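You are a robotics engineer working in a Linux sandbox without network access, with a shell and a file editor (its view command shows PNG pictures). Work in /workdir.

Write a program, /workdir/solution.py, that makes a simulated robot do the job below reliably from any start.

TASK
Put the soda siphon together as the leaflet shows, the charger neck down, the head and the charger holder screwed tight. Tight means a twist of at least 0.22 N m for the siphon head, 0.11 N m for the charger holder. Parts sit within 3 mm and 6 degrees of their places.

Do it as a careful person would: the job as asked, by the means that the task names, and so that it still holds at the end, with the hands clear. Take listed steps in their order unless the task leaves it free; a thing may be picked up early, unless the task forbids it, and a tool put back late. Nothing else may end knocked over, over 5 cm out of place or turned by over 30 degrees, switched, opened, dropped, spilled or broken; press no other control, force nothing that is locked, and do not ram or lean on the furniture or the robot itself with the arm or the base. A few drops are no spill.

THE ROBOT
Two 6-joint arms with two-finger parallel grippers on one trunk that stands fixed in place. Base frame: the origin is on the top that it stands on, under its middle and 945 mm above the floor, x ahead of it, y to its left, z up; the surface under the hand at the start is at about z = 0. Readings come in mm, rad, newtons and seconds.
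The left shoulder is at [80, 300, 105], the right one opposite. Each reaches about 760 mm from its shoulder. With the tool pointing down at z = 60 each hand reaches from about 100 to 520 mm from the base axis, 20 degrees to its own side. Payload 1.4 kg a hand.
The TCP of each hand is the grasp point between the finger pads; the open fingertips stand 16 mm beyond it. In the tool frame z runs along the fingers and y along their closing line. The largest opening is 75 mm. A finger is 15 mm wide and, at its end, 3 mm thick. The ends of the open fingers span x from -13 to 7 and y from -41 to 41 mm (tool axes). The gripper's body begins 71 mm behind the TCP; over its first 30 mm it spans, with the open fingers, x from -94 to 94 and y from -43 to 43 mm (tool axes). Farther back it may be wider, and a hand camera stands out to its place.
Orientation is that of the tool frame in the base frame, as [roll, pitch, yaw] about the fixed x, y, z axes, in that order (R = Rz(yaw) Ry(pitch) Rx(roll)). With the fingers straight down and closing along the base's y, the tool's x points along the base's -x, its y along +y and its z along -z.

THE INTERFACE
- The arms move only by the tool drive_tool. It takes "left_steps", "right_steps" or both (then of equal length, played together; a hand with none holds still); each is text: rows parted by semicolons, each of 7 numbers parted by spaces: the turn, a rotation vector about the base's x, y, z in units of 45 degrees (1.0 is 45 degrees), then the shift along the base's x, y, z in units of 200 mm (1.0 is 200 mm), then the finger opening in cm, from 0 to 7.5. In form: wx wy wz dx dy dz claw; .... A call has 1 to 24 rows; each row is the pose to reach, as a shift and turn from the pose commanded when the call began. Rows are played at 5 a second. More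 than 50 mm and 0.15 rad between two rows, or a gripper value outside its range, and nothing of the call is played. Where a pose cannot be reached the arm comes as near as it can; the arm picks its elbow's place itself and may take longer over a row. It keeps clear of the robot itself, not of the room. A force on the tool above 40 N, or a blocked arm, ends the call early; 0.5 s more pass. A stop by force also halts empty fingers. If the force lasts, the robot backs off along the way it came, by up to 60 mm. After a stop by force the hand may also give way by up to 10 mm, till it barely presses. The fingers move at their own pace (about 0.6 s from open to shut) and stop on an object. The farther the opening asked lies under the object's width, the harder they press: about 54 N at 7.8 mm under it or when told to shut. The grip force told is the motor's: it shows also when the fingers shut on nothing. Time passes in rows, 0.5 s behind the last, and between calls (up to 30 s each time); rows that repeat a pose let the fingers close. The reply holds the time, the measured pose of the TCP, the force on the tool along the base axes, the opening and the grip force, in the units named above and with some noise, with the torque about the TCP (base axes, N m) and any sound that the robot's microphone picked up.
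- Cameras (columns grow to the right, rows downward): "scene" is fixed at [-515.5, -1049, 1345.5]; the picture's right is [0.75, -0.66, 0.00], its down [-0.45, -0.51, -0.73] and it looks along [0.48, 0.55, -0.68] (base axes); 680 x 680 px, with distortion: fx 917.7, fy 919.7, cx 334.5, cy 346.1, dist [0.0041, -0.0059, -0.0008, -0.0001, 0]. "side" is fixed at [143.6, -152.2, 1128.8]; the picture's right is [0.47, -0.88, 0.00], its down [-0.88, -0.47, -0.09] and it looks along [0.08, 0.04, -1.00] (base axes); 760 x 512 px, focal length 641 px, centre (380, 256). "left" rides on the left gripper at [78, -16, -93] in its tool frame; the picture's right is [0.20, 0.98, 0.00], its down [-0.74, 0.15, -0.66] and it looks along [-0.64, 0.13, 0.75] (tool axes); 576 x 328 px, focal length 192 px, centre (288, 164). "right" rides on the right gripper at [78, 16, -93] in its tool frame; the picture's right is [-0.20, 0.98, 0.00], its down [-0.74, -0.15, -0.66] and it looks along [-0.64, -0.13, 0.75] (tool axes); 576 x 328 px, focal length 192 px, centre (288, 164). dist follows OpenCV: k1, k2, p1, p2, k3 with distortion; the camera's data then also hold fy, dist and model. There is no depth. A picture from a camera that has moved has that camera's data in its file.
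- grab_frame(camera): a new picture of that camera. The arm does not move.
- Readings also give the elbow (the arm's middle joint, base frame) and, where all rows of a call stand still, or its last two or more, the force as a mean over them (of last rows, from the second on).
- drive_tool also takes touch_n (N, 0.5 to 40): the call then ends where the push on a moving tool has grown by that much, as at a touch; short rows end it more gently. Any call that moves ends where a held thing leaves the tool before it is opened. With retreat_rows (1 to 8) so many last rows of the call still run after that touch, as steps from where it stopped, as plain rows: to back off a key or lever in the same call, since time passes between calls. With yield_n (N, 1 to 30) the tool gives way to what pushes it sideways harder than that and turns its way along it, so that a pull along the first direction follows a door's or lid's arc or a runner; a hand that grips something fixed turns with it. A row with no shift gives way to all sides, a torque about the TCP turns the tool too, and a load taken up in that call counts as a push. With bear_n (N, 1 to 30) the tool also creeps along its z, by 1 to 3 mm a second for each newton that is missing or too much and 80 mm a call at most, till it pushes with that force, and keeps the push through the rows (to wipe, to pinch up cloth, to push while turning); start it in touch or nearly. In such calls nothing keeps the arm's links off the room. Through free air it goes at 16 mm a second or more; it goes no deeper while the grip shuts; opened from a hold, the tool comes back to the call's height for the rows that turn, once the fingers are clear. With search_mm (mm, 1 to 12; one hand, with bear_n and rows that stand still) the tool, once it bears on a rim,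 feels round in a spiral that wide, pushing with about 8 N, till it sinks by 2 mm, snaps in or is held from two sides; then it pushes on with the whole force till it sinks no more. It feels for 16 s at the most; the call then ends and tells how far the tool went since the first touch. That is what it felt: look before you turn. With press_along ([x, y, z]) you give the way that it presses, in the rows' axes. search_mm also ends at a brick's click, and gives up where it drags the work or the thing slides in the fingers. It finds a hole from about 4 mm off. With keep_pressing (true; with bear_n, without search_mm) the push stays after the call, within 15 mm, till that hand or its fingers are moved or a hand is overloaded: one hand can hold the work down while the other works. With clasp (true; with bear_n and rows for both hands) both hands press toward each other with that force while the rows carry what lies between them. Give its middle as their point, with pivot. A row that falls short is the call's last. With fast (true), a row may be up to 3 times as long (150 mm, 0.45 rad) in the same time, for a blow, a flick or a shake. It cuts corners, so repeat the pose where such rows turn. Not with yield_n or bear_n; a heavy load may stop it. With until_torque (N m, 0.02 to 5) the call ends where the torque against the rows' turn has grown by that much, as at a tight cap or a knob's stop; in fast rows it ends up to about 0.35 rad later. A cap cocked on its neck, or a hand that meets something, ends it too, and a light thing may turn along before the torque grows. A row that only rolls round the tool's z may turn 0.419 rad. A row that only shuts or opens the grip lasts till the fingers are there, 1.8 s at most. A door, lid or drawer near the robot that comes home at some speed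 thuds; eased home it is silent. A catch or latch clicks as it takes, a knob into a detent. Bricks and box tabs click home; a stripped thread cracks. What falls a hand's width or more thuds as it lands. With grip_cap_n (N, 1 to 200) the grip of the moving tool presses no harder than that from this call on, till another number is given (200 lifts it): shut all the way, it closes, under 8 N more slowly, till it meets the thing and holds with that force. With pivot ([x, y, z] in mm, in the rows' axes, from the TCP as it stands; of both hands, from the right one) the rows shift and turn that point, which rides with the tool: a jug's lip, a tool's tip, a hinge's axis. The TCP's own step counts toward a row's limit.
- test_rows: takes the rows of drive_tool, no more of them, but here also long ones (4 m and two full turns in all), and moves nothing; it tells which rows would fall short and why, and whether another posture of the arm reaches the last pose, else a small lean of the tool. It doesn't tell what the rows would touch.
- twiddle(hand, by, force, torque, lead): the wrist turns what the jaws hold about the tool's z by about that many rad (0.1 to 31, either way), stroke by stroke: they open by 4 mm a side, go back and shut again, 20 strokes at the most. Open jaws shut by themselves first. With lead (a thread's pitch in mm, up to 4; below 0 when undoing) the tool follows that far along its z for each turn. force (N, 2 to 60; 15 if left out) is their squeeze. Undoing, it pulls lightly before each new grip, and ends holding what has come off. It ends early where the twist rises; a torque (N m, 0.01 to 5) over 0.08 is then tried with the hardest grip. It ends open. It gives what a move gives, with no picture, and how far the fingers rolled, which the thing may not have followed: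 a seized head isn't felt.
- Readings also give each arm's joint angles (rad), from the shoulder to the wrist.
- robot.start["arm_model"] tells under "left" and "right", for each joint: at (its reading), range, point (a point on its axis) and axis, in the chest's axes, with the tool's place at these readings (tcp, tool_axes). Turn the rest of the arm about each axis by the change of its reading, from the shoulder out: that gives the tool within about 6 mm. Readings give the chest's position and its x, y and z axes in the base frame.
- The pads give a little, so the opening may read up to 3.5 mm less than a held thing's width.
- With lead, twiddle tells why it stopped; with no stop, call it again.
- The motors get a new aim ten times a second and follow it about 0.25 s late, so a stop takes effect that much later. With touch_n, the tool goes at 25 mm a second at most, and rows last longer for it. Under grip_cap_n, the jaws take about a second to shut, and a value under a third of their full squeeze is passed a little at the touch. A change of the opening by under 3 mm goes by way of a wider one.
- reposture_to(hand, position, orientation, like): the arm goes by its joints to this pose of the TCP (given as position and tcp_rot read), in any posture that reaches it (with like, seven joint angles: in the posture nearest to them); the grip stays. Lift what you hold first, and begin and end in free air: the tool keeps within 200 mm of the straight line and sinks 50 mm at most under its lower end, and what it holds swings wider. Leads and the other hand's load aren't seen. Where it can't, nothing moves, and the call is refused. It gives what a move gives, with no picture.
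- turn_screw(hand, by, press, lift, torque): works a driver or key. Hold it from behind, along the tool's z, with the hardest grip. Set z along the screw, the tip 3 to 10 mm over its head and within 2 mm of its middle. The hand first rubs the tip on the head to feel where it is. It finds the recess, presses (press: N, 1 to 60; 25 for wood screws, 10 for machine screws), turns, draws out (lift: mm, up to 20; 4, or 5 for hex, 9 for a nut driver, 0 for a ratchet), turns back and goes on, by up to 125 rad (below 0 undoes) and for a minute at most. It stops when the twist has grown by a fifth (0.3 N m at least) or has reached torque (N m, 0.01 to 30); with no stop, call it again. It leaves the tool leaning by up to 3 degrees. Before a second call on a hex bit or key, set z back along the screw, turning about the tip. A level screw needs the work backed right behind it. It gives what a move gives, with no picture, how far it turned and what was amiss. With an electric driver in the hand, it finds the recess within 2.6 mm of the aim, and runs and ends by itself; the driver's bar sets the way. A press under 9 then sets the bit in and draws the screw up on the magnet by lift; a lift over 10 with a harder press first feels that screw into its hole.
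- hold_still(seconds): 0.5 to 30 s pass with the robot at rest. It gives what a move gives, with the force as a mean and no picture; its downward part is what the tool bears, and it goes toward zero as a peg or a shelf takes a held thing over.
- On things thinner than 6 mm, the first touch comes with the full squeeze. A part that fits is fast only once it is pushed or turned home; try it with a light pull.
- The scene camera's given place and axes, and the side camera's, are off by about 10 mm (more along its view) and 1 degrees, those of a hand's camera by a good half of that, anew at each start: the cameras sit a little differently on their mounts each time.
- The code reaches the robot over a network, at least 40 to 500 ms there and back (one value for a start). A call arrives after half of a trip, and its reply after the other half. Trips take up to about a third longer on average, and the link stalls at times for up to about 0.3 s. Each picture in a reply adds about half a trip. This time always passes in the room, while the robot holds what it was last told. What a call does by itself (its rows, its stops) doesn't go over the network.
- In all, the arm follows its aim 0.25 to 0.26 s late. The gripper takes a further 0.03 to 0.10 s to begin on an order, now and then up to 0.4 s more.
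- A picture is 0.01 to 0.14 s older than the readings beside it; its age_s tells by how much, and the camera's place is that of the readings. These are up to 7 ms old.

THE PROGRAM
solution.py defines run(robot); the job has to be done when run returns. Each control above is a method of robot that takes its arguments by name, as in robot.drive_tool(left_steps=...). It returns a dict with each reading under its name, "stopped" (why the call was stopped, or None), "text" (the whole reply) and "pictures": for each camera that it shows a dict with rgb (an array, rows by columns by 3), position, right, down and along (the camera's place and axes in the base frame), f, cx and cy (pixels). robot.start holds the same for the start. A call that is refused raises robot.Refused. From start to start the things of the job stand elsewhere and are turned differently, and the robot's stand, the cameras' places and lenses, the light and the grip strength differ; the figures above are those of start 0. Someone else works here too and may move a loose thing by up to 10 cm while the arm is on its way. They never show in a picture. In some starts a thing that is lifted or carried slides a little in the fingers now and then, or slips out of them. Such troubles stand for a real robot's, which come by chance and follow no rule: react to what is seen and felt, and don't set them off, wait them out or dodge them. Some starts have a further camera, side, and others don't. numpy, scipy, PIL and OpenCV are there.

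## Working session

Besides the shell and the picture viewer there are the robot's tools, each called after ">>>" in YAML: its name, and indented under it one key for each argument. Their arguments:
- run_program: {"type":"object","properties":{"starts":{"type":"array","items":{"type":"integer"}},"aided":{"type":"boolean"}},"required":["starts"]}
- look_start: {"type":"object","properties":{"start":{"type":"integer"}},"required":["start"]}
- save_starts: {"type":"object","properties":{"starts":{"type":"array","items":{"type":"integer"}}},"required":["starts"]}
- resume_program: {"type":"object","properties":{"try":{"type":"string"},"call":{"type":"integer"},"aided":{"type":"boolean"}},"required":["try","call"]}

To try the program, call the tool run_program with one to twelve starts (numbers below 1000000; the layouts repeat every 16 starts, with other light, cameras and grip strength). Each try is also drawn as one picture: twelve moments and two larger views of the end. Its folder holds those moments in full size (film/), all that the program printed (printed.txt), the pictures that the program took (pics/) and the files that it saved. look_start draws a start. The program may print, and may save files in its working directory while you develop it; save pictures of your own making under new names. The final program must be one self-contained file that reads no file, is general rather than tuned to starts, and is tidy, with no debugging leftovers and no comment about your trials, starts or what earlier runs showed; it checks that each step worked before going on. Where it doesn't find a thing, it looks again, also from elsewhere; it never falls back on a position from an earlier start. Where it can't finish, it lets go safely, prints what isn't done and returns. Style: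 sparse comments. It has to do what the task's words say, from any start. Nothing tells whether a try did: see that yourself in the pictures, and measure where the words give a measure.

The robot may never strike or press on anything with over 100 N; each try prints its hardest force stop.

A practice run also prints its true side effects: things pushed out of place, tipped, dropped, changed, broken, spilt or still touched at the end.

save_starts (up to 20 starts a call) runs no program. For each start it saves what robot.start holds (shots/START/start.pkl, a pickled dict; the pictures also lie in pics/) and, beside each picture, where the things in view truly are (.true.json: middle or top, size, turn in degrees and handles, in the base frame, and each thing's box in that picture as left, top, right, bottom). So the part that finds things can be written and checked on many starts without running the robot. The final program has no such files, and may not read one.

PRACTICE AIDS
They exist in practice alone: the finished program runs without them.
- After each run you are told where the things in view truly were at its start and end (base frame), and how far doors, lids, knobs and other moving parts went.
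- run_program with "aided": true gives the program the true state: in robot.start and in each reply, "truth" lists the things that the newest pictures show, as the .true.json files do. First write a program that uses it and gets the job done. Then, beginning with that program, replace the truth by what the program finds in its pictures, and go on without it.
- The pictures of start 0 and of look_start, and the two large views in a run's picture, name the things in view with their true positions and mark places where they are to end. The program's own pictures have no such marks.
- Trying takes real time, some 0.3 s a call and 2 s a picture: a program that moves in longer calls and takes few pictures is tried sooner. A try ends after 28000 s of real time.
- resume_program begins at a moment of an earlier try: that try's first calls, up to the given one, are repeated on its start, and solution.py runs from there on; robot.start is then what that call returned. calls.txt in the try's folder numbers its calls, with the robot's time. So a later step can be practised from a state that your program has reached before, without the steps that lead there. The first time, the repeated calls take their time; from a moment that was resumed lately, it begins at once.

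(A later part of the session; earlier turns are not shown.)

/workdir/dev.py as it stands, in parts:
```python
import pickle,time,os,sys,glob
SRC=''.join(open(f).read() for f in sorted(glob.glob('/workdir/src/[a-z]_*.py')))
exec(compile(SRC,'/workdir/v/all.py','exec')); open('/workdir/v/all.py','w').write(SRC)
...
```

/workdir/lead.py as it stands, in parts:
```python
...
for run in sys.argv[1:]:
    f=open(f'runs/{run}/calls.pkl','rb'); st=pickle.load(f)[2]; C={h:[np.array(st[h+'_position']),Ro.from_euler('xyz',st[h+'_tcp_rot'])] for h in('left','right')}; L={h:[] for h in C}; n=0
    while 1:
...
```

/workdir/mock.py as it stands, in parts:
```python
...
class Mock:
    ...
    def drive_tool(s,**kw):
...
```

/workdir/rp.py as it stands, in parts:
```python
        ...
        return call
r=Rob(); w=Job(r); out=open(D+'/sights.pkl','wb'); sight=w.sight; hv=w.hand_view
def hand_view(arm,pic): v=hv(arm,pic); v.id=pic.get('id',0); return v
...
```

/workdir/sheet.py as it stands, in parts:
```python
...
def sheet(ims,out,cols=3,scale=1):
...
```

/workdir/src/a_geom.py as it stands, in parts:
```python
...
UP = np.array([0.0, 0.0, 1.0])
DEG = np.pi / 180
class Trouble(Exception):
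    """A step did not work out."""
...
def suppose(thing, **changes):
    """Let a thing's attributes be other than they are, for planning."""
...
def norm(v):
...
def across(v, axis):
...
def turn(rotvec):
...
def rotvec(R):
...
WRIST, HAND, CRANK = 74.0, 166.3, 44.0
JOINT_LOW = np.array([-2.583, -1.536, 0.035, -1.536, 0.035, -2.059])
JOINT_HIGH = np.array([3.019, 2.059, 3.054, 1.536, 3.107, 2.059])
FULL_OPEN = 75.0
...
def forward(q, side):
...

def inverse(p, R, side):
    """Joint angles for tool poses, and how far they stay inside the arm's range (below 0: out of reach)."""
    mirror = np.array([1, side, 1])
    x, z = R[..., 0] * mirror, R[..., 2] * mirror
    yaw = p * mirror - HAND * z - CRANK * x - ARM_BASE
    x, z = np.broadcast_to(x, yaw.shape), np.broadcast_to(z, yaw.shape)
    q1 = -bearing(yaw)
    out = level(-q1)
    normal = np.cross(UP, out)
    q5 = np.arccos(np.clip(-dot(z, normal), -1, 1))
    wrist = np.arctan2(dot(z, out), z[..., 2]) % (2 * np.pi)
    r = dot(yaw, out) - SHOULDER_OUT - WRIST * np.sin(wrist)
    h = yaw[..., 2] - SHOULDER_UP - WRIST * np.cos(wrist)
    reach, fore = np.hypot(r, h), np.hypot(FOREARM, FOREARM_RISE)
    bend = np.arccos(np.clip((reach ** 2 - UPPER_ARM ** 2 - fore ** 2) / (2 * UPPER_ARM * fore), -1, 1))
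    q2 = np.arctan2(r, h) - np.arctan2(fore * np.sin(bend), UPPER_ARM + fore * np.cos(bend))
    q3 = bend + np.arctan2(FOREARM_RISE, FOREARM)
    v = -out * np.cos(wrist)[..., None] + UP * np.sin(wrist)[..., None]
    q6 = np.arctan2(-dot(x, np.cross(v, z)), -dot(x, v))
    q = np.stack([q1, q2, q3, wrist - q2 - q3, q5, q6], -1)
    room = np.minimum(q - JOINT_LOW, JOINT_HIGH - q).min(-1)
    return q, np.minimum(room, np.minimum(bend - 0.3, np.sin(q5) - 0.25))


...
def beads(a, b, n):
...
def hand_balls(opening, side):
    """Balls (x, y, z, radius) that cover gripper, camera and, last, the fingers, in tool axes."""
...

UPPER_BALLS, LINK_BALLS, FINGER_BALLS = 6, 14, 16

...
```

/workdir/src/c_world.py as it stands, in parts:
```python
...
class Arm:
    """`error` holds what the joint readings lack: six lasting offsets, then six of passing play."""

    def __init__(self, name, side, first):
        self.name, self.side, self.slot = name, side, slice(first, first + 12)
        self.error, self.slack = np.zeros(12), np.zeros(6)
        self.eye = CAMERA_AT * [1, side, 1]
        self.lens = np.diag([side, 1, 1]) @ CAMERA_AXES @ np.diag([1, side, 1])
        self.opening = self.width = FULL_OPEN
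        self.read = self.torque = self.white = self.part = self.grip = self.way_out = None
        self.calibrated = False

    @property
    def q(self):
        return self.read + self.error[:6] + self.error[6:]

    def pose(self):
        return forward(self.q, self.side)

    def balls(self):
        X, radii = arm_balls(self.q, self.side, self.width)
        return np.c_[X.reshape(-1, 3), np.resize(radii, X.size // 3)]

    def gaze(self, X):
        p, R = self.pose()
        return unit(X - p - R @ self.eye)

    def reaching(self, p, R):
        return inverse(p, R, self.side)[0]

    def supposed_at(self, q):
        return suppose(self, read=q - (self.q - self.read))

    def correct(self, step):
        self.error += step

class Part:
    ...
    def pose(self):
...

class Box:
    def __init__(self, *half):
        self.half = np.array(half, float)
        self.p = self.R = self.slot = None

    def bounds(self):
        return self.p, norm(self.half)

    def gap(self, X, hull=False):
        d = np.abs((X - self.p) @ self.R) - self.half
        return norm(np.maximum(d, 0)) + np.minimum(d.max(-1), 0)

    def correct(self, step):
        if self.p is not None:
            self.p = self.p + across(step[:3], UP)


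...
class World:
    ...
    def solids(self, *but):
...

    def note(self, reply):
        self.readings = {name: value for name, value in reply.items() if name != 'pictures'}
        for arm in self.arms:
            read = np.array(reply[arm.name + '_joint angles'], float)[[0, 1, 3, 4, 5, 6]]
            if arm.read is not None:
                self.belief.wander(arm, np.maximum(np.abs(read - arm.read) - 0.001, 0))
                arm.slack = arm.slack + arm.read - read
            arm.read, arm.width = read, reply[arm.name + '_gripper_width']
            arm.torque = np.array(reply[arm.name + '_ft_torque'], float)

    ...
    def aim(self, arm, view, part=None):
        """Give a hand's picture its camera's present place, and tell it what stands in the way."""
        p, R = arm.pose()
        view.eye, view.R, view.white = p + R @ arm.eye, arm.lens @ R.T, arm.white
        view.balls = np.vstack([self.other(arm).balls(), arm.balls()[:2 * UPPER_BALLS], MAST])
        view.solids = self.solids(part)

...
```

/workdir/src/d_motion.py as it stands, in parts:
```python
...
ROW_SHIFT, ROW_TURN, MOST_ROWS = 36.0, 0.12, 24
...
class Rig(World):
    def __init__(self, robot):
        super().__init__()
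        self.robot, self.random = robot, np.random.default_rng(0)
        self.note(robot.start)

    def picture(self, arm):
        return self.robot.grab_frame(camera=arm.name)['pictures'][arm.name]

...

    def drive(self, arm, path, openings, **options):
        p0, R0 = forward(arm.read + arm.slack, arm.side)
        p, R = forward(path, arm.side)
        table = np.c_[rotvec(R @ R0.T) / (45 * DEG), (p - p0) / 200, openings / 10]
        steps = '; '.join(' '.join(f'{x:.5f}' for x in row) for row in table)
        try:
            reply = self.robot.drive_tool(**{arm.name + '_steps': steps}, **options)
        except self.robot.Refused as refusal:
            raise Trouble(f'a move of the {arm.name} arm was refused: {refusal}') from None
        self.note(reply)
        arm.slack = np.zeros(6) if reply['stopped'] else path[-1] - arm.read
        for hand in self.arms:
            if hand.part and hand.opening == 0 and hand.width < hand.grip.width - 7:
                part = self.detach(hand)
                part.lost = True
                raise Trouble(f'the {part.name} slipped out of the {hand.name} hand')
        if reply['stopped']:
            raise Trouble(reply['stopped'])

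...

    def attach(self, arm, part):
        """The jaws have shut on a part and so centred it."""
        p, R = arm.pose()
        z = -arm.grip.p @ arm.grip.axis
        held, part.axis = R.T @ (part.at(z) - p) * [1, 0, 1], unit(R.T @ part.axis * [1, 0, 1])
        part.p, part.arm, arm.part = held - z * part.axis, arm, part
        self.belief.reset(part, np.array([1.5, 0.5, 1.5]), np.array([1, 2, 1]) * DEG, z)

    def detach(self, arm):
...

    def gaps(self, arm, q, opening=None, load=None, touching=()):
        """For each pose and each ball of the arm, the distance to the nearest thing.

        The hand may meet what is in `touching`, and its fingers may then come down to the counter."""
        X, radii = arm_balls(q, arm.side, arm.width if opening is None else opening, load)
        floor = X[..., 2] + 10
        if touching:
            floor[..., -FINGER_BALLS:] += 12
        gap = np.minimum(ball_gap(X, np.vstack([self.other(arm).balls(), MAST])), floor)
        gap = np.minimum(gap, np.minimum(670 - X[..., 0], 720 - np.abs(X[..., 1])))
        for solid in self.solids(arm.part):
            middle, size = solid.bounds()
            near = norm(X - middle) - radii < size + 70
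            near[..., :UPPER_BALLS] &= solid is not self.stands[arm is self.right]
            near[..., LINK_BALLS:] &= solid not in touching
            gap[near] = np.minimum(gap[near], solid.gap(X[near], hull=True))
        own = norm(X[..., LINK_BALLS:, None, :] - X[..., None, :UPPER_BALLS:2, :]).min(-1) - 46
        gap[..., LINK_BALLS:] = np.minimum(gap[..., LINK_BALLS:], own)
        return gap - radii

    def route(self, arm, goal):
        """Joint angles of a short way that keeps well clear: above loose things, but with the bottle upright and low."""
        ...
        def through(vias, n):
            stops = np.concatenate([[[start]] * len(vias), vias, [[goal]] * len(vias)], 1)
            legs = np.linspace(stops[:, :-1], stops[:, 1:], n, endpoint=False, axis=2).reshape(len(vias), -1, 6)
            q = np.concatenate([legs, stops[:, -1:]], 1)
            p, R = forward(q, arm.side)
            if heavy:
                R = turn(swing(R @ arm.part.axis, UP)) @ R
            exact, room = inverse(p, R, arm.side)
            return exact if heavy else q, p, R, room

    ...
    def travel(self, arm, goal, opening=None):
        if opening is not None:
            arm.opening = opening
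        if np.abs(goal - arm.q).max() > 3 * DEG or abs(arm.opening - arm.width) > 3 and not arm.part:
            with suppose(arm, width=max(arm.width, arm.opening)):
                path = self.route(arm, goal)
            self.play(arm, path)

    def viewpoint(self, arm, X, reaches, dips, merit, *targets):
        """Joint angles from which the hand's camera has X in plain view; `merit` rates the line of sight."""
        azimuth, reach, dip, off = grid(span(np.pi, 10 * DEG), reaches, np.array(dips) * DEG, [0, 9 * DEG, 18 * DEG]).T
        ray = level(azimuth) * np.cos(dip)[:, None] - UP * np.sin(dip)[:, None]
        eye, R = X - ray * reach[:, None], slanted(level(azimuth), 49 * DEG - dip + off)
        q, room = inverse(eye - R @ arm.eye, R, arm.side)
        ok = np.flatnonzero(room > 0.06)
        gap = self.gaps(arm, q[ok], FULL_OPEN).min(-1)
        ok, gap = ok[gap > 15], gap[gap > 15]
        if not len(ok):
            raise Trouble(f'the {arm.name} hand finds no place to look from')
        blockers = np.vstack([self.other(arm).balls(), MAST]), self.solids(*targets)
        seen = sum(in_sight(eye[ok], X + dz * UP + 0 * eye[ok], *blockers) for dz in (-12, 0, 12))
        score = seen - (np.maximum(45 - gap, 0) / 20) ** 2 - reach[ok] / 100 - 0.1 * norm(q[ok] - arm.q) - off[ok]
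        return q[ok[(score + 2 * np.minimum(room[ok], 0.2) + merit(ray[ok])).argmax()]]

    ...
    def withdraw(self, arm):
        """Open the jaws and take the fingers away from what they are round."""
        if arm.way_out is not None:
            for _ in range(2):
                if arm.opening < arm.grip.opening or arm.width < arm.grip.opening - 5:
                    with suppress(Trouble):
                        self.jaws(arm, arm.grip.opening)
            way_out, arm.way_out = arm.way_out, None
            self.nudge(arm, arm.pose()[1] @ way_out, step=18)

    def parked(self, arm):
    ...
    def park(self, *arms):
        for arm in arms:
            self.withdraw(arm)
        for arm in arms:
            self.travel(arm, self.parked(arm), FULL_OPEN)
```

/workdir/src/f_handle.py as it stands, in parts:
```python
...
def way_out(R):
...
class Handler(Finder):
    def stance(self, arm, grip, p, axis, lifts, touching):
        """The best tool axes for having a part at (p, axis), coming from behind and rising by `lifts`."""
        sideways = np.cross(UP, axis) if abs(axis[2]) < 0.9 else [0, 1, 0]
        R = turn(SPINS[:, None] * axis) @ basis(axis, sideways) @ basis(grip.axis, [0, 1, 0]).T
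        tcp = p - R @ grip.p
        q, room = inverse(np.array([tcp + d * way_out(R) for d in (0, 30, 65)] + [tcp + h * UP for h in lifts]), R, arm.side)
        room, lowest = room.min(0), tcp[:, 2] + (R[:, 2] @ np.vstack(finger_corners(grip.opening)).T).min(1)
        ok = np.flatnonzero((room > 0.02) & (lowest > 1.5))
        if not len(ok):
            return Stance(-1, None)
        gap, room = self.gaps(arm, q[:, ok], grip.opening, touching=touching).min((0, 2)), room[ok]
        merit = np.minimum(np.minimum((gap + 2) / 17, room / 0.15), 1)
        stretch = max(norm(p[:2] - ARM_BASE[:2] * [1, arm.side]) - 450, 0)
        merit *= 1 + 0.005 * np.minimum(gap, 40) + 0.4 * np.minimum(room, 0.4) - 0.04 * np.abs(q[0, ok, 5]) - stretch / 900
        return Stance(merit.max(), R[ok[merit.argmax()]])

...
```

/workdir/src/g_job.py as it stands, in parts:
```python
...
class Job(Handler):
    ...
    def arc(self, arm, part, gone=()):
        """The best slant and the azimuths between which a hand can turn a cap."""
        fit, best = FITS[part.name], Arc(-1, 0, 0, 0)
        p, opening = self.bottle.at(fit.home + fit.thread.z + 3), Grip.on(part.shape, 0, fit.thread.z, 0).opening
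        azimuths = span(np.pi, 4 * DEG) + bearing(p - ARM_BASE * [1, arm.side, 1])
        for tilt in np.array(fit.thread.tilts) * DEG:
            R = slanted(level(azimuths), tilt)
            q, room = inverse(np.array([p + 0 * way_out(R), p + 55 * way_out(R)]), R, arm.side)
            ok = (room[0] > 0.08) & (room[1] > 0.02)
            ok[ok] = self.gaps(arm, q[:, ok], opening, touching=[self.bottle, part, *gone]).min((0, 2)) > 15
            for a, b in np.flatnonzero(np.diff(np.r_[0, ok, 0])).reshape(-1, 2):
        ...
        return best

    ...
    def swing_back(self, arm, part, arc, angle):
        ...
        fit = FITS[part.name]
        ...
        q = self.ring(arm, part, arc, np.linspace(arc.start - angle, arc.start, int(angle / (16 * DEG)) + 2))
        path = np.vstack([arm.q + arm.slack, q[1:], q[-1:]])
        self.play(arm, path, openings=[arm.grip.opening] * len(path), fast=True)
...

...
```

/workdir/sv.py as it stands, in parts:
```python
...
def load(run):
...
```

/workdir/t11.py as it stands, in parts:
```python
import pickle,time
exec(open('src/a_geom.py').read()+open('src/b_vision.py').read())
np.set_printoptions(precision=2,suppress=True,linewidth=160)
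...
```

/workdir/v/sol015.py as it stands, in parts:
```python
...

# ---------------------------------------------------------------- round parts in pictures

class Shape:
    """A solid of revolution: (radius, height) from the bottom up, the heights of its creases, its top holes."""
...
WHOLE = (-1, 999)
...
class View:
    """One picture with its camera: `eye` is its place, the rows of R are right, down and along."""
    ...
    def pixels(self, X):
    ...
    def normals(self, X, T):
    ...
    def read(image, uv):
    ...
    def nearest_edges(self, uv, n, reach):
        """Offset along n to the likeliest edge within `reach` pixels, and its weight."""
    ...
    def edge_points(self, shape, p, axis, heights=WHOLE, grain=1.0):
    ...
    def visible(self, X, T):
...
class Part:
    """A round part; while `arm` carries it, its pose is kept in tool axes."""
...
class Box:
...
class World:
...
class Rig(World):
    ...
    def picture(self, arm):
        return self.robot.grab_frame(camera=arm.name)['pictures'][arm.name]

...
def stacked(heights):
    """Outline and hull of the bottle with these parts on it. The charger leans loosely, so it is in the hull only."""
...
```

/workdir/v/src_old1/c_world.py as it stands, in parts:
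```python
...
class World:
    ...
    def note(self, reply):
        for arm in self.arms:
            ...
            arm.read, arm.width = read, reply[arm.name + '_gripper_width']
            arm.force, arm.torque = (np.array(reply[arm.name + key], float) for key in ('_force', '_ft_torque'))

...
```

```bash
cd /workdir && cp -r src v/src015 && python3 - <<'E'
import re
def sub(f,a,b,n=1):
    s=open('src/'+f).read(); assert s.count(a)>=1,(f,a); assert n==0 or s.count(a)==n,(f,a,s.count(a)); open('src/'+f,'w').write(s.replace(a,b))
# geometry
sub('a_geom.py','''JOINT_LOW = np.array([-2.583, -1.536, 0.035, -1.536, 0.035, -2.059])
JOINT_HIGH = np.array([3.019, 2.059, 3.054, 1.536, 3.107, 2.059])''','''JOINT_LOW = np.array([-2.56, -1.51, 0.06, -1.51, 0.06, -2.03])
JOINT_HIGH = np.array([2.99, 2.03, 3.03, 1.515, 3.08, 2.03])''')
sub('a_geom.py','''def inverse(p, R, side):
    """Joint angles for tool poses, and how far they stay inside the arm's range (below 0: out of reach)."""''','''def inverse(p, R, side, error):
    """Joint angles for tool poses, and how far their readings stay inside the range (below 0: out of reach)."""''')
sub('a_geom.py','np.minimum(q - JOINT_LOW, JOINT_HIGH - q)','np.minimum(q - error - JOINT_LOW, JOINT_HIGH - q + error)')
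sub('a_geom.py','UPPER_BALLS, LINK_BALLS, FINGER_BALLS = 6, 14, 16','UPPER_BALLS, LINK_BALLS, BODY_BALLS = 6, 14, 34')
# world
sub('c_world.py','''    """`error` holds what the joint readings lack: six lasting offsets, then six of passing play."""
''','''    """`error` holds what the joint readings lack: six lasting offsets, then six of passing play.

    The soft joints have to be commanded by `lead` beyond the readings that they are to come to."""
''')
sub('c_world.py','self.error, self.slack = np.zeros(12), np.zeros(6)','self.error, self.lead = np.zeros(12), np.zeros(6)')
sub('c_world.py','self.read = self.torque = self.white = self.part = self.grip = self.way_out = None','self.read = self.command = self.force = self.torque = None\n        self.white = self.part = self.grip = self.way_out = None')
sub('c_world.py','''    @property
    def q(self):
        return self.read + self.error[:6] + self.error[6:]
''','''    @property
    def bias(self):
        return self.error[:6] + self.error[6:]

    @property
    def q(self):
        return self.read + self.bias

    @property
    def aim(self):
        return self.command - self.lead + self.bias

    @property
    def pressing(self):
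        return self.force[2] > 7 or norm(self.force[:2]) > 10
''')
sub('c_world.py','''    def reaching(self, p, R):
        return inverse(p, R, self.side)[0]

    def supposed_at(self, q):
        return suppose(self, read=q - (self.q - self.read))
''','''    def solve(self, p, R):
        return inverse(p, R, self.side, self.bias)

    def reaching(self, p, R):
        return self.solve(p, R)[0]

    def supposed_at(self, q):
        return suppose(self, read=q - self.bias)
''')
sub('c_world.py','''                arm.slack = arm.slack + arm.read - read
''','')
sub('c_world.py',"arm.torque = np.array(reply[arm.name + '_ft_torque'], float)","arm.force, arm.torque = (np.array(reply[arm.name + key], float) for key in ('_force', '_ft_torque'))")
sub('c_world.py','''class Box:
    def __init__(self, *half):
''','''class Box:
    lost = False

    def __init__(self, *half):
''')
sub('c_world.py','''    def note(self, reply):''','''    def blockers(self, *but):
        return [s for s in self.solids(*but) if not s.lost]

    def note(self, reply):''')
sub('c_world.py','view.solids = self.solids(part)','view.solids = self.blockers(part)')
# motion
s=open('src/d_motion.py').read()
a=s.index('    def drive(self'); b=s.index('    def attach(self')
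s=s[:a]+'''    def drive(self, arm, commands, openings, **options):
        """One call of the robot; tells whether all its rows were played."""
        (p0, R0), (p, R) = forward(arm.command, arm.side), forward(commands, arm.side)
        table = np.c_[rotvec(R @ R0.T) / (45 * DEG), (p - p0) / 200, np.array(openings) / 10]
        steps = '; '.join(' '.join(f'{x:.5f}' for x in row) for row in table)
        try:
            reply = self.robot.drive_tool(**{arm.name + '_steps': steps}, **options)
        except self.robot.Refused as refusal:
            raise Trouble(f'a move of the {arm.name} arm was refused: {refusal}') from None
        self.note(reply)
        short = reply['stopped'] or 'out of reach' in reply['text']
        if reply['stopped']:
            arm.lead = np.zeros(6)
        arm.command = arm.read + arm.lead if short else commands[-1]
        for hand in self.arms:
            if hand.part and hand.opening == 0 and hand.width < hand.grip.width - 7:
                raise Trouble(f'the {self.lose(hand).name} slipped out of the {hand.name} hand')
        if reply['stopped']:
            raise Trouble(reply['stopped'])
        return not short

    def play(self, arm, path, keep=0.8, openings=None, **options):
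        """Drive through joint angles. The arm rests short of its aim; all but `keep` of that is made up later."""
        path = np.asarray(path) - arm.bias
        commands = np.clip(path + arm.lead, JOINT_LOW, JOINT_HIGH)
        openings = np.full(len(path), arm.opening) if openings is None else np.array(openings, float)
        arm.opening = openings[-1]
        calls = np.array_split(np.arange(len(path)), -(-len(path) // MOST_ROWS))
        if all(self.drive(arm, commands[rows], openings[rows], **options) for rows in calls) and keep < 1:
            arm.lead = arm.command - arm.read - keep * np.clip(path[-1] - arm.read, -DEG, DEG)

    def ease(self, arm):
        """Take the command back to where the arm is, so that it presses on nothing and nothing springs."""
        rows = min(int(np.abs(arm.command - arm.read).max() / (1.5 * DEG)) + 1, MOST_ROWS)
        arm.lead = np.zeros(6)
        self.drive(arm, beads(arm.command, arm.read, rows + 1)[1:], [arm.opening] * rows)

    def glide(self, arm, p, R=None, step=ROW_SHIFT, about=None, **options):
        """Go toward a pose as far as the arm reaches; the point `about` (else the TCP) goes straight."""
        p0, R0 = arm.pose()
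        R = R0 if R is None else R
        lever = np.zeros(3) if about is None else R0.T @ (about - p0)
        w = rotvec(R @ R0.T)
        n = int(max((norm(p - p0) + norm(lever) * norm(w) / 2) / step, norm(w) / ROW_TURN)) + 1
        t = np.arange(1, n + 1)[:, None] / n
        Rs = turn(t * w) @ R0
        q, room = arm.solve((p0 + R0 @ lever) * (1 - t) + (p + R @ lever) * t - Rs @ lever, Rs)
        within = np.minimum.accumulate(room) > -0.12
        if within.any():
            self.play(arm, q[within], **options)

    def nudge(self, arm, shift, **options):
        self.glide(arm, arm.pose()[0] + shift, **options)

    def jaws(self, arm, opening, **options):
        self.play(arm, [arm.aim] * 2, 1, [opening] * 2, **options)

    def settle(self, arm, p, R, about=None, within=0.35):
        """Glide to a pose and repeat that until the readings agree, or the hand meets something."""
        lever = np.zeros(3) if about is None else arm.pose()[1].T @ (about - arm.pose()[0])
        for _ in range(4):
            self.glide(arm, p, R, 8, about, keep=0.35)
            if arm.pressing:
                return self.ease(arm)
            at, turned = arm.pose()
            about = at + turned @ lever
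            if norm((about - p - R @ lever) * [1, 1, 0.3]) < within:
                return

'''+s[b:]
open('src/d_motion.py','w').write(s)
sub('d_motion.py','''        self.note(robot.start)
''','''        self.note(robot.start)
        for arm in self.arms:
            arm.command = arm.read
''')
sub('d_motion.py','''    def gaps(self, arm''','''    def lose(self, arm):
        """What a hand held has fallen: onto the bottle if it was over it, else onto the counter."""
        part, arm.lead = self.detach(arm), np.zeros(6)
        over = part is not self.bottle and norm(across(part.p - self.bottle.p, UP)) < 25
        part.p, part.lost = np.r_[part.p[:2], min(part.p[2], self.bottle.hull.height - 25) * over], True
        return part

    def gaps(self, arm''')
sub('d_motion.py','''        floor = X[..., 2] + 10
        if touching:
            floor[..., -FINGER_BALLS:] += 12
''','''        floor = X[..., 2] - 4
        floor[..., BODY_BALLS:] += 26 if touching else 14
''')
sub('d_motion.py','exact, room = inverse(p, R, arm.side)','exact, room = arm.solve(p, R)')
sub('d_motion.py','q, room = inverse(eye - R @ arm.eye, R, arm.side)','q, room = arm.solve(eye - R @ arm.eye, R)')
sub('d_motion.py','self.solids(*targets)','self.blockers(*targets)')
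sub('d_motion.py','''        if np.abs(goal - arm.q).max() > 3 * DEG or abs(arm.opening - arm.width) > 3 and not arm.part:
            with suppose(arm, width=max(arm.width, arm.opening)):
                path = self.route(arm, goal)
            self.play(arm, path)
''','''        if np.abs(goal - arm.q).max() < 3 * DEG and (arm.part or abs(arm.opening - arm.width) < 3):
            return
        for _ in range(3):
            with suppose(arm, width=max(arm.width, arm.opening)):
                path = self.route(arm, goal)
            self.play(arm, path)
            if norm(forward(goal, arm.side)[0] - arm.pose()[0]) < 30:
                return
        raise Trouble(f'the {arm.name} arm does not get through')
''')
sub('d_motion.py','''        if arm.way_out is not None:
            for _ in range(2):
''','''        if arm.way_out is not None:
            if arm.opening == 0:
                with suppress(Trouble):
                    self.ease(arm)
            for _ in range(2):
''')
sub('d_motion.py','''        for arm in arms:
            self.travel(arm, self.parked(arm), FULL_OPEN)
''','''        for arm in arms[:-1]:
            with suppress(Trouble):
                self.travel(arm, self.parked(arm), FULL_OPEN)
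        for arm in arms[::-1]:
            self.travel(arm, self.parked(arm), FULL_OPEN)
''')
sub('f_handle.py','q, room = inverse(np.array([tcp + d * way_out(R) for d in (0, 30, 65)] + [tcp + h * UP for h in lifts]), R, arm.side)','q, room = arm.solve(np.array([tcp + d * way_out(R) for d in (0, 30, 65)] + [tcp + h * UP for h in lifts]), R)')
sub('g_job.py','q, room = inverse(np.array([p + 0 * way_out(R), p + 55 * way_out(R)]), R, arm.side)','q, room = arm.solve(np.array([p + 0 * way_out(R), p + 55 * way_out(R)]), R)')
sub('g_job.py','np.vstack([arm.q + arm.slack, q[1:], q[-1:]])','np.vstack([arm.aim, q[1:], q[-1:]])')
E
grep -n "slack\|inverse(\|self.line\|FINGER_BALLS" src/*.py; python3 - <<'E'
exec(open('/workdir/src/a_geom.py').read()); print(len(hand_balls(75,1))+14-16)
E
grep -E "done|diverged" v/rp.txt | grep 015
```

```text
src/a_geom.py:135:def inverse(p, R, side, error):
src/b_vision.py:343:def frame_score(view, corners, places, slack):
src/b_vision.py:344:    """How well a rectangle's edges fit the picture at each place (x, y, turn), within `slack` pixels."""
src/b_vision.py:349:    maps = np.array([cv2.dilate(m, np.ones((2 * slack + 1,) * 2)) - cv2.blur(np.abs(m), (25, 25))
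src/c_world.py:55:        return inverse(p, R, self.side, self.bias)
src/e_search.py:109:        for slack in (3, 1):
src/e_search.py:110:            score = sum(frame_score(view, corners, places, slack) for _, _, view in self.replay(shots))
34
015_start178 done 449
015_start177 done 513
015_start179 done 478
015_start181 done 464
015_start180 done 513
015_start183 done 219
```

```bash
cd /workdir && cat > cal.py <<'E'
import pickle,glob,sys,os
exec(''.join(open(f).read() for f in sorted(glob.glob('/workdir/src/[a-z]_*.py'))))
np.set_printoptions(precision=2,suppress=True,linewidth=220)
W=World()
def stream(fn):
    f=open(fn,'rb')
    while 1:
        try: yield pickle.load(f)
        except Exception: return
def solid(d):
    if d[0]=='box': b=Box(*d[1]); b.p,b.R=d[2:]; return b
    p=Part(d[0],Shape(d[1]),p=d[2]); p.axis=d[3]; return p
def sights(run,want):
    S=[s for s in stream(run+'/sights.pkl') if want(s)]; ids={s['id'] for s in S}; P={}
    for n,(name,kw,r) in enumerate(stream(run+'/calls.pkl')):
        if n in ids and name=='grab_frame': P[n]=r['pictures'][kw['camera']]
    for s in S:
        if s['id'] not in P: continue
        v=View(P[s['id']]); v.eye,v.R,v.white,v.balls=s['eye'],s['R'],s['white'],s['balls']; v.free=np.unpackbits(s['free']).reshape(328,576).astype(np.float32); v.solids=[solid(d) for d in s['solids']]; v.raw=P[s['id']]['rgb']
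        yield s,v
def part(name): return next(p for p in W.parts if p.name==name)
def overlay(v,shape,p,axis,k=4,pad=14,shown=WHOLE):
    X,T=v.visible(*v.edge_points(shape,p,axis,shown)); uv=v.pixels(X); lo=np.maximum(uv.min(0)-pad,0).astype(int); hi=np.minimum(uv.max(0)+pad,[575,327]).astype(int)
    im=(255*(v.raw[lo[1]:hi[1],lo[0]:hi[0],::-1]/255.)**.6).astype(np.uint8); im=cv2.resize(im,None,fx=k,fy=k,interpolation=cv2.INTER_CUBIC)
    off,w=v.nearest_edges(uv,v.normals(X,T),1.5)
    for u,o,w in zip((uv-lo+.5)*k-.5,off,w): cv2.circle(im,tuple(np.round(u).astype(int).tolist()),1,(0,255,0) if w*np.exp(-(o/.7)**2)>.45 else (0,0,255),-1)
    return im[::-1,::-1].copy()
E
OMP_NUM_THREADS=1 python3 - <<'E'
exec(open('/workdir/cal.py').read())
import collections
Q=collections.defaultdict(list)
for run in sorted(glob.glob('runs/015_*')):
    for s in stream(run+'/sights.pkl'):
        Q[s['name'],len(s['fitted']) if s['name']=='bottle' else bool(s['held'])].append((s['q'],s['n']))
for k in sorted(Q):
    a=np.array(Q[k]); a=a[a[:,1]>=20]; print(k,len(Q[k]),len(a),'q pct 1,5,25,50',np.percentile(a[:,0],[1,5,25,50]),'n<.45',(a[:,0]<.45).sum(),'n<.35',(a[:,0]<.35).sum())
E
```

```text
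Traceback (most recent call last):
  File "<stdin>", line 5, in <module>
  File "<string>", line 6, in stream
FileNotFoundError: [Errno 2] No such file or directory: 'runs/015_start185/sights.pkl'
```

```bash
cd /workdir && cat > c1.py <<'E'
exec(open('/workdir/cal.py').read())
import collections
Q=collections.defaultdict(list)
for fn in sorted(glob.glob('runs/015_*/sights.pkl')):
    for s in stream(fn):
        Q[s['name'],len(s['fitted']) if s['name']=='bottle' else bool(s['held'])].append((s['q'],s['n']))
for k in sorted(Q):
    a=np.array(Q[k]); a=a[a[:,1]>=20]; print(k,len(Q[k]),len(a),'q pct 1,5,25,50',np.percentile(a[:,0],[1,5,25,50]),'n<.45',(a[:,0]<.45).sum(),'n<.35',(a[:,0]<.35).sum())
from sheet import sheet
ims=[]
for run in ['runs/015_start178','runs/015_start179','runs/015_start181']:
    L=list(sights(run,lambda s:s['name']=='bottle' and len(s['fitted'])>=3 and s['n']>100))
    for s,v in L[1::max(len(L)//4,1)][:4]:
        sh=stacked({part(k):z for k,z in s['fitted'].items()})['shape']; im=overlay(v,sh,s['sp'],s['sa'],3); cv2.putText(im,f"{run[-3:]} {s['id']} q{s['q']:.2f}",(4,14),0,.5,(0,255,255),1); ims.append(cv2.copyMakeBorder(im[:560,:440],0,max(560-im.shape[0],0),0,max(440-im.shape[1],0),0))
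sheet(ims,'v/a.png',4,1)
E
OMP_NUM_THREADS=1 python3 c1.py
```

```text
('bottle', 0) 176 176 q pct 1,5,25,50 [0.53 0.64 0.7  0.76] n<.45 2 n<.35 2
('bottle', 1) 297 127 q pct 1,5,25,50 [0.54 0.61 0.67 0.71] n<.45 0 n<.35 0
('bottle', 2) 143 130 q pct 1,5,25,50 [0.33 0.43 0.58 0.68] n<.45 8 n<.35 4
('bottle', 3) 230 230 q pct 1,5,25,50 [0.42 0.44 0.51 0.57] n<.45 20 n<.35 0
('bottle', 4) 307 199 q pct 1,5,25,50 [0.24 0.54 0.59 0.63] n<.45 6 n<.35 6
('bottle', 5) 98 98 q pct 1,5,25,50 [0.43 0.44 0.56 0.61] n<.45 9 n<.35 0
('charger', False) 137 131 q pct 1,5,25,50 [0.47 0.54 0.74 0.81] n<.45 1 n<.35 0
('charger', True) 103 102 q pct 1,5,25,50 [0.4  0.42 0.54 0.61] n<.45 8 n<.35 0
('charger holder', False) 91 89 q pct 1,5,25,50 [0.31 0.61 0.8  0.86] n<.45 4 n<.35 2
('charger holder', True) 244 244 q pct 1,5,25,50 [0.56 0.61 0.68 0.75] n<.45 0 n<.35 0
('measuring sleeve', False) 85 85 q pct 1,5,25,50 [0.09 0.5  0.61 0.67] n<.45 4 n<.35 4
('measuring sleeve', True) 112 112 q pct 1,5,25,50 [0.44 0.49 0.58 0.64] n<.45 2 n<.35 0
('riser tube', False) 82 79 q pct 1,5,25,50 [0.64 0.7  0.79 0.85] n<.45 0 n<.35 0
('riser tube', True) 220 214 q pct 1,5,25,50 [0.6  0.64 0.73 0.81] n<.45 0 n<.35 0
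('siphon head', False) 114 113 q pct 1,5,25,50 [0.18 0.49 0.57 0.62] n<.45 4 n<.35 4
('siphon head', True) 134 134 q pct 1,5,25,50 [0.43 0.5  0.53 0.56] n<.45 3 n<.35 0
```

View /workdir/v/a.png

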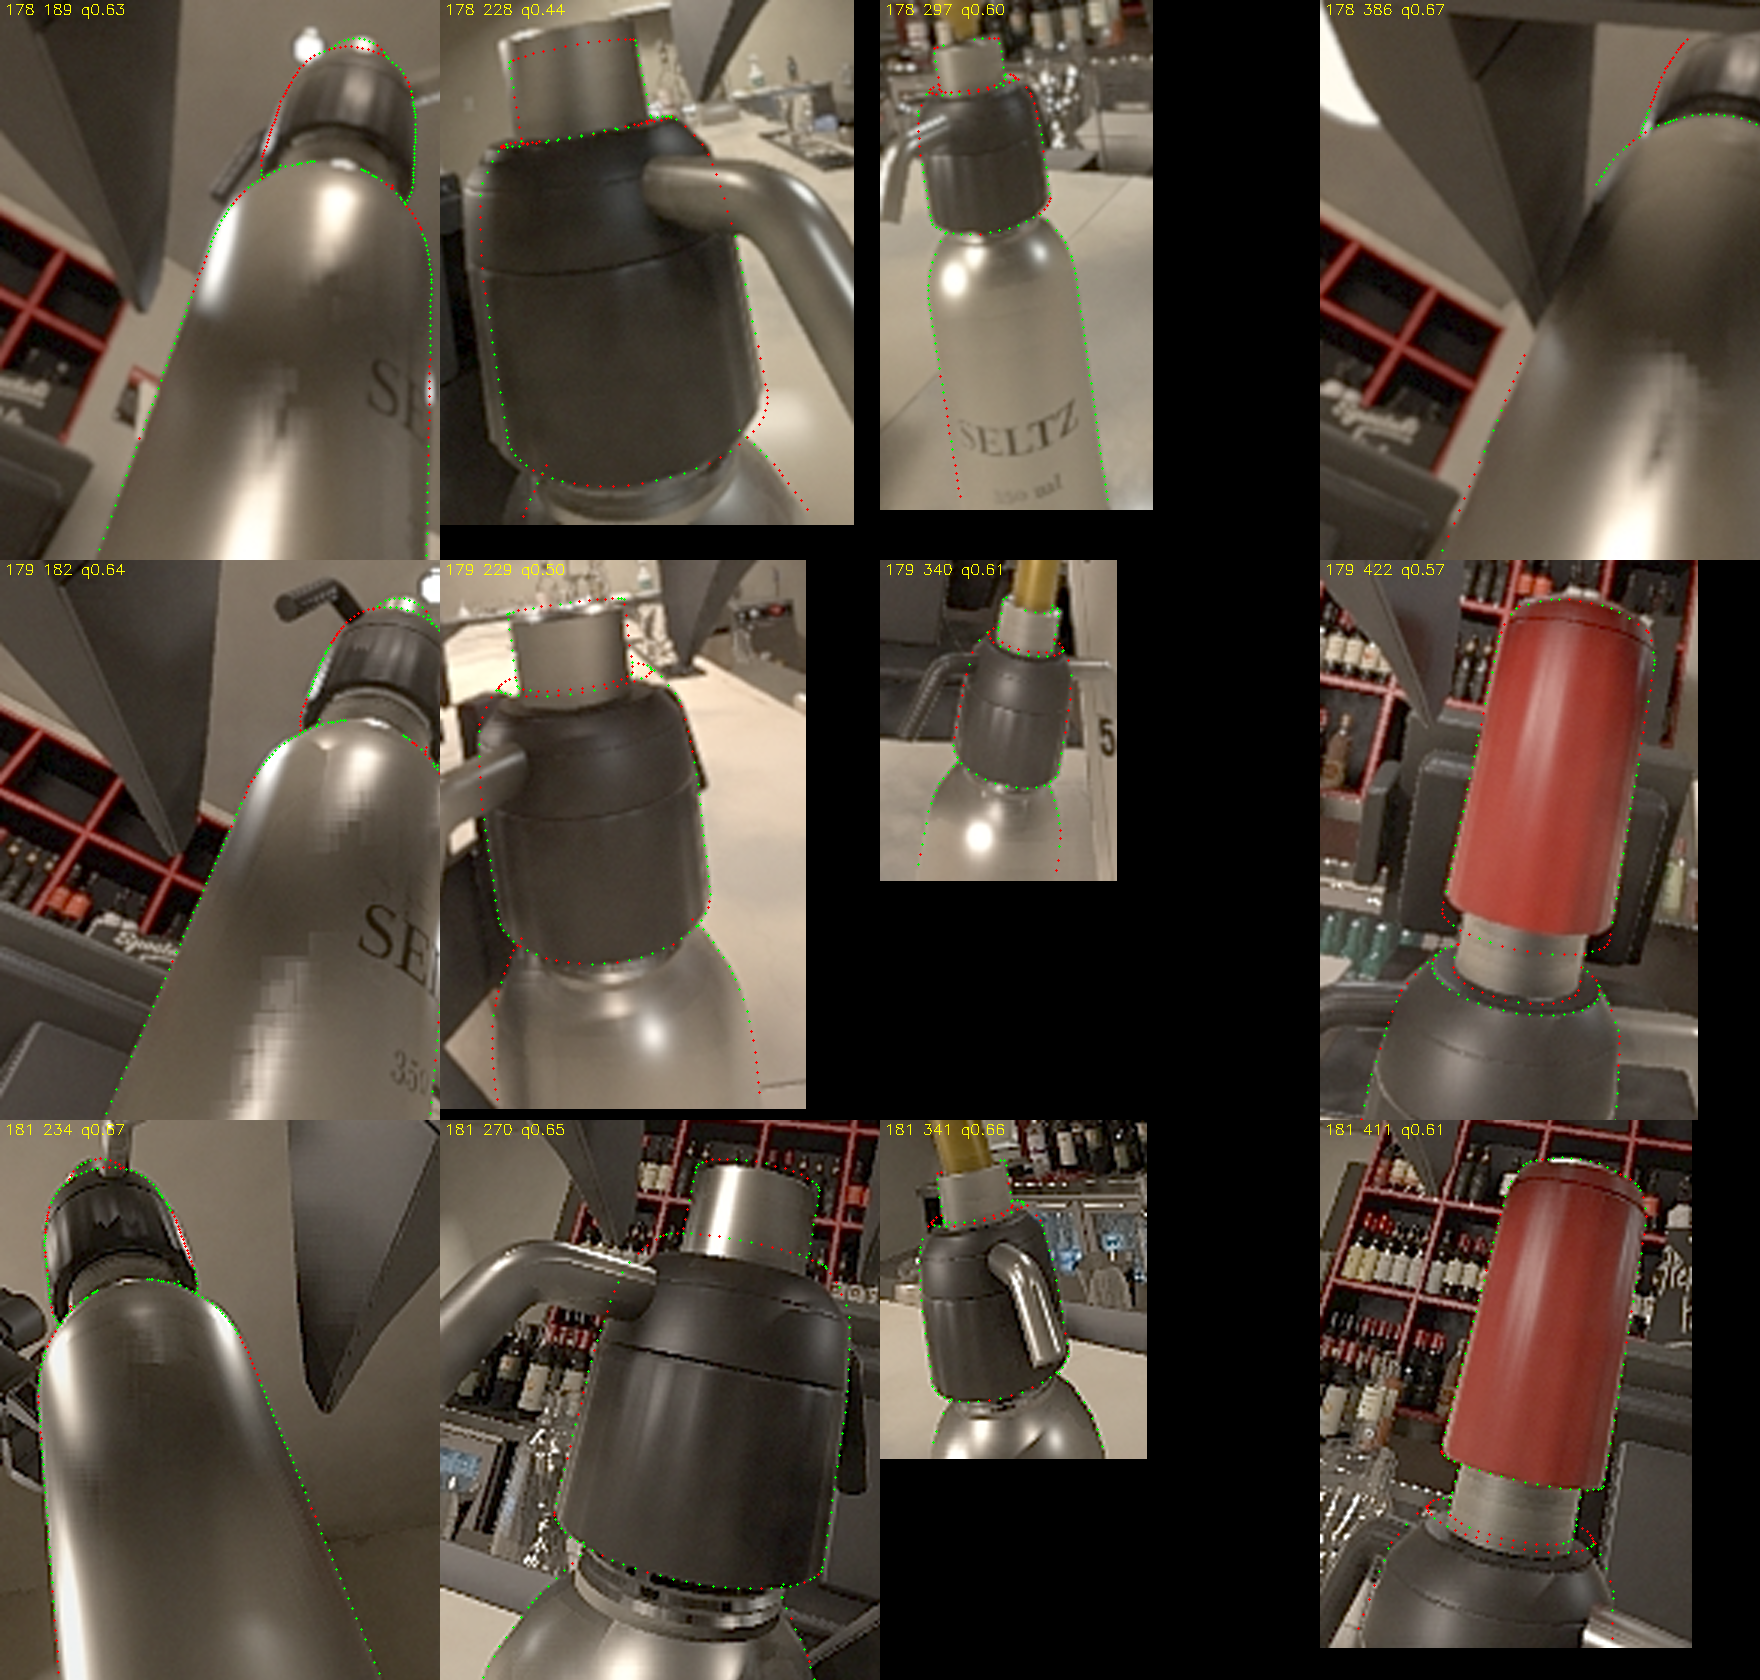

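```bash
cd /workdir && cat > c2.py <<'E'
exec(open('/workdir/cal.py').read())
from sheet import sheet
ims=[]
for run,id in [('178',228),('179',229),('181',270),('179',422),('181',411),('180',255)]:
    for s,v in sights('runs/015_start'+run,lambda s:s['name']=='bottle' and abs(s['id']-id)<=(3 if run=='180' else 0)):
        z=s['fitted'].get('charger holder'); c=v.pixels((s['sp']+s['sa']*(255 if z else 205))[None])[0].astype(int)
        im=cv2.getRectSubPix((255*(v.raw[:,:,::-1]/255.)**.55).astype(np.uint8),(110,170),tuple(c.astype(float).tolist())); ims.append(cv2.resize(im,None,fx=5,fy=5,interpolation=cv2.INTER_CUBIC)[::-1,::-1].copy()); break
sheet(ims,'v/a.png',3,1)
E
OMP_NUM_THREADS=1 python3 c2.py
```

```text
(no output)
```

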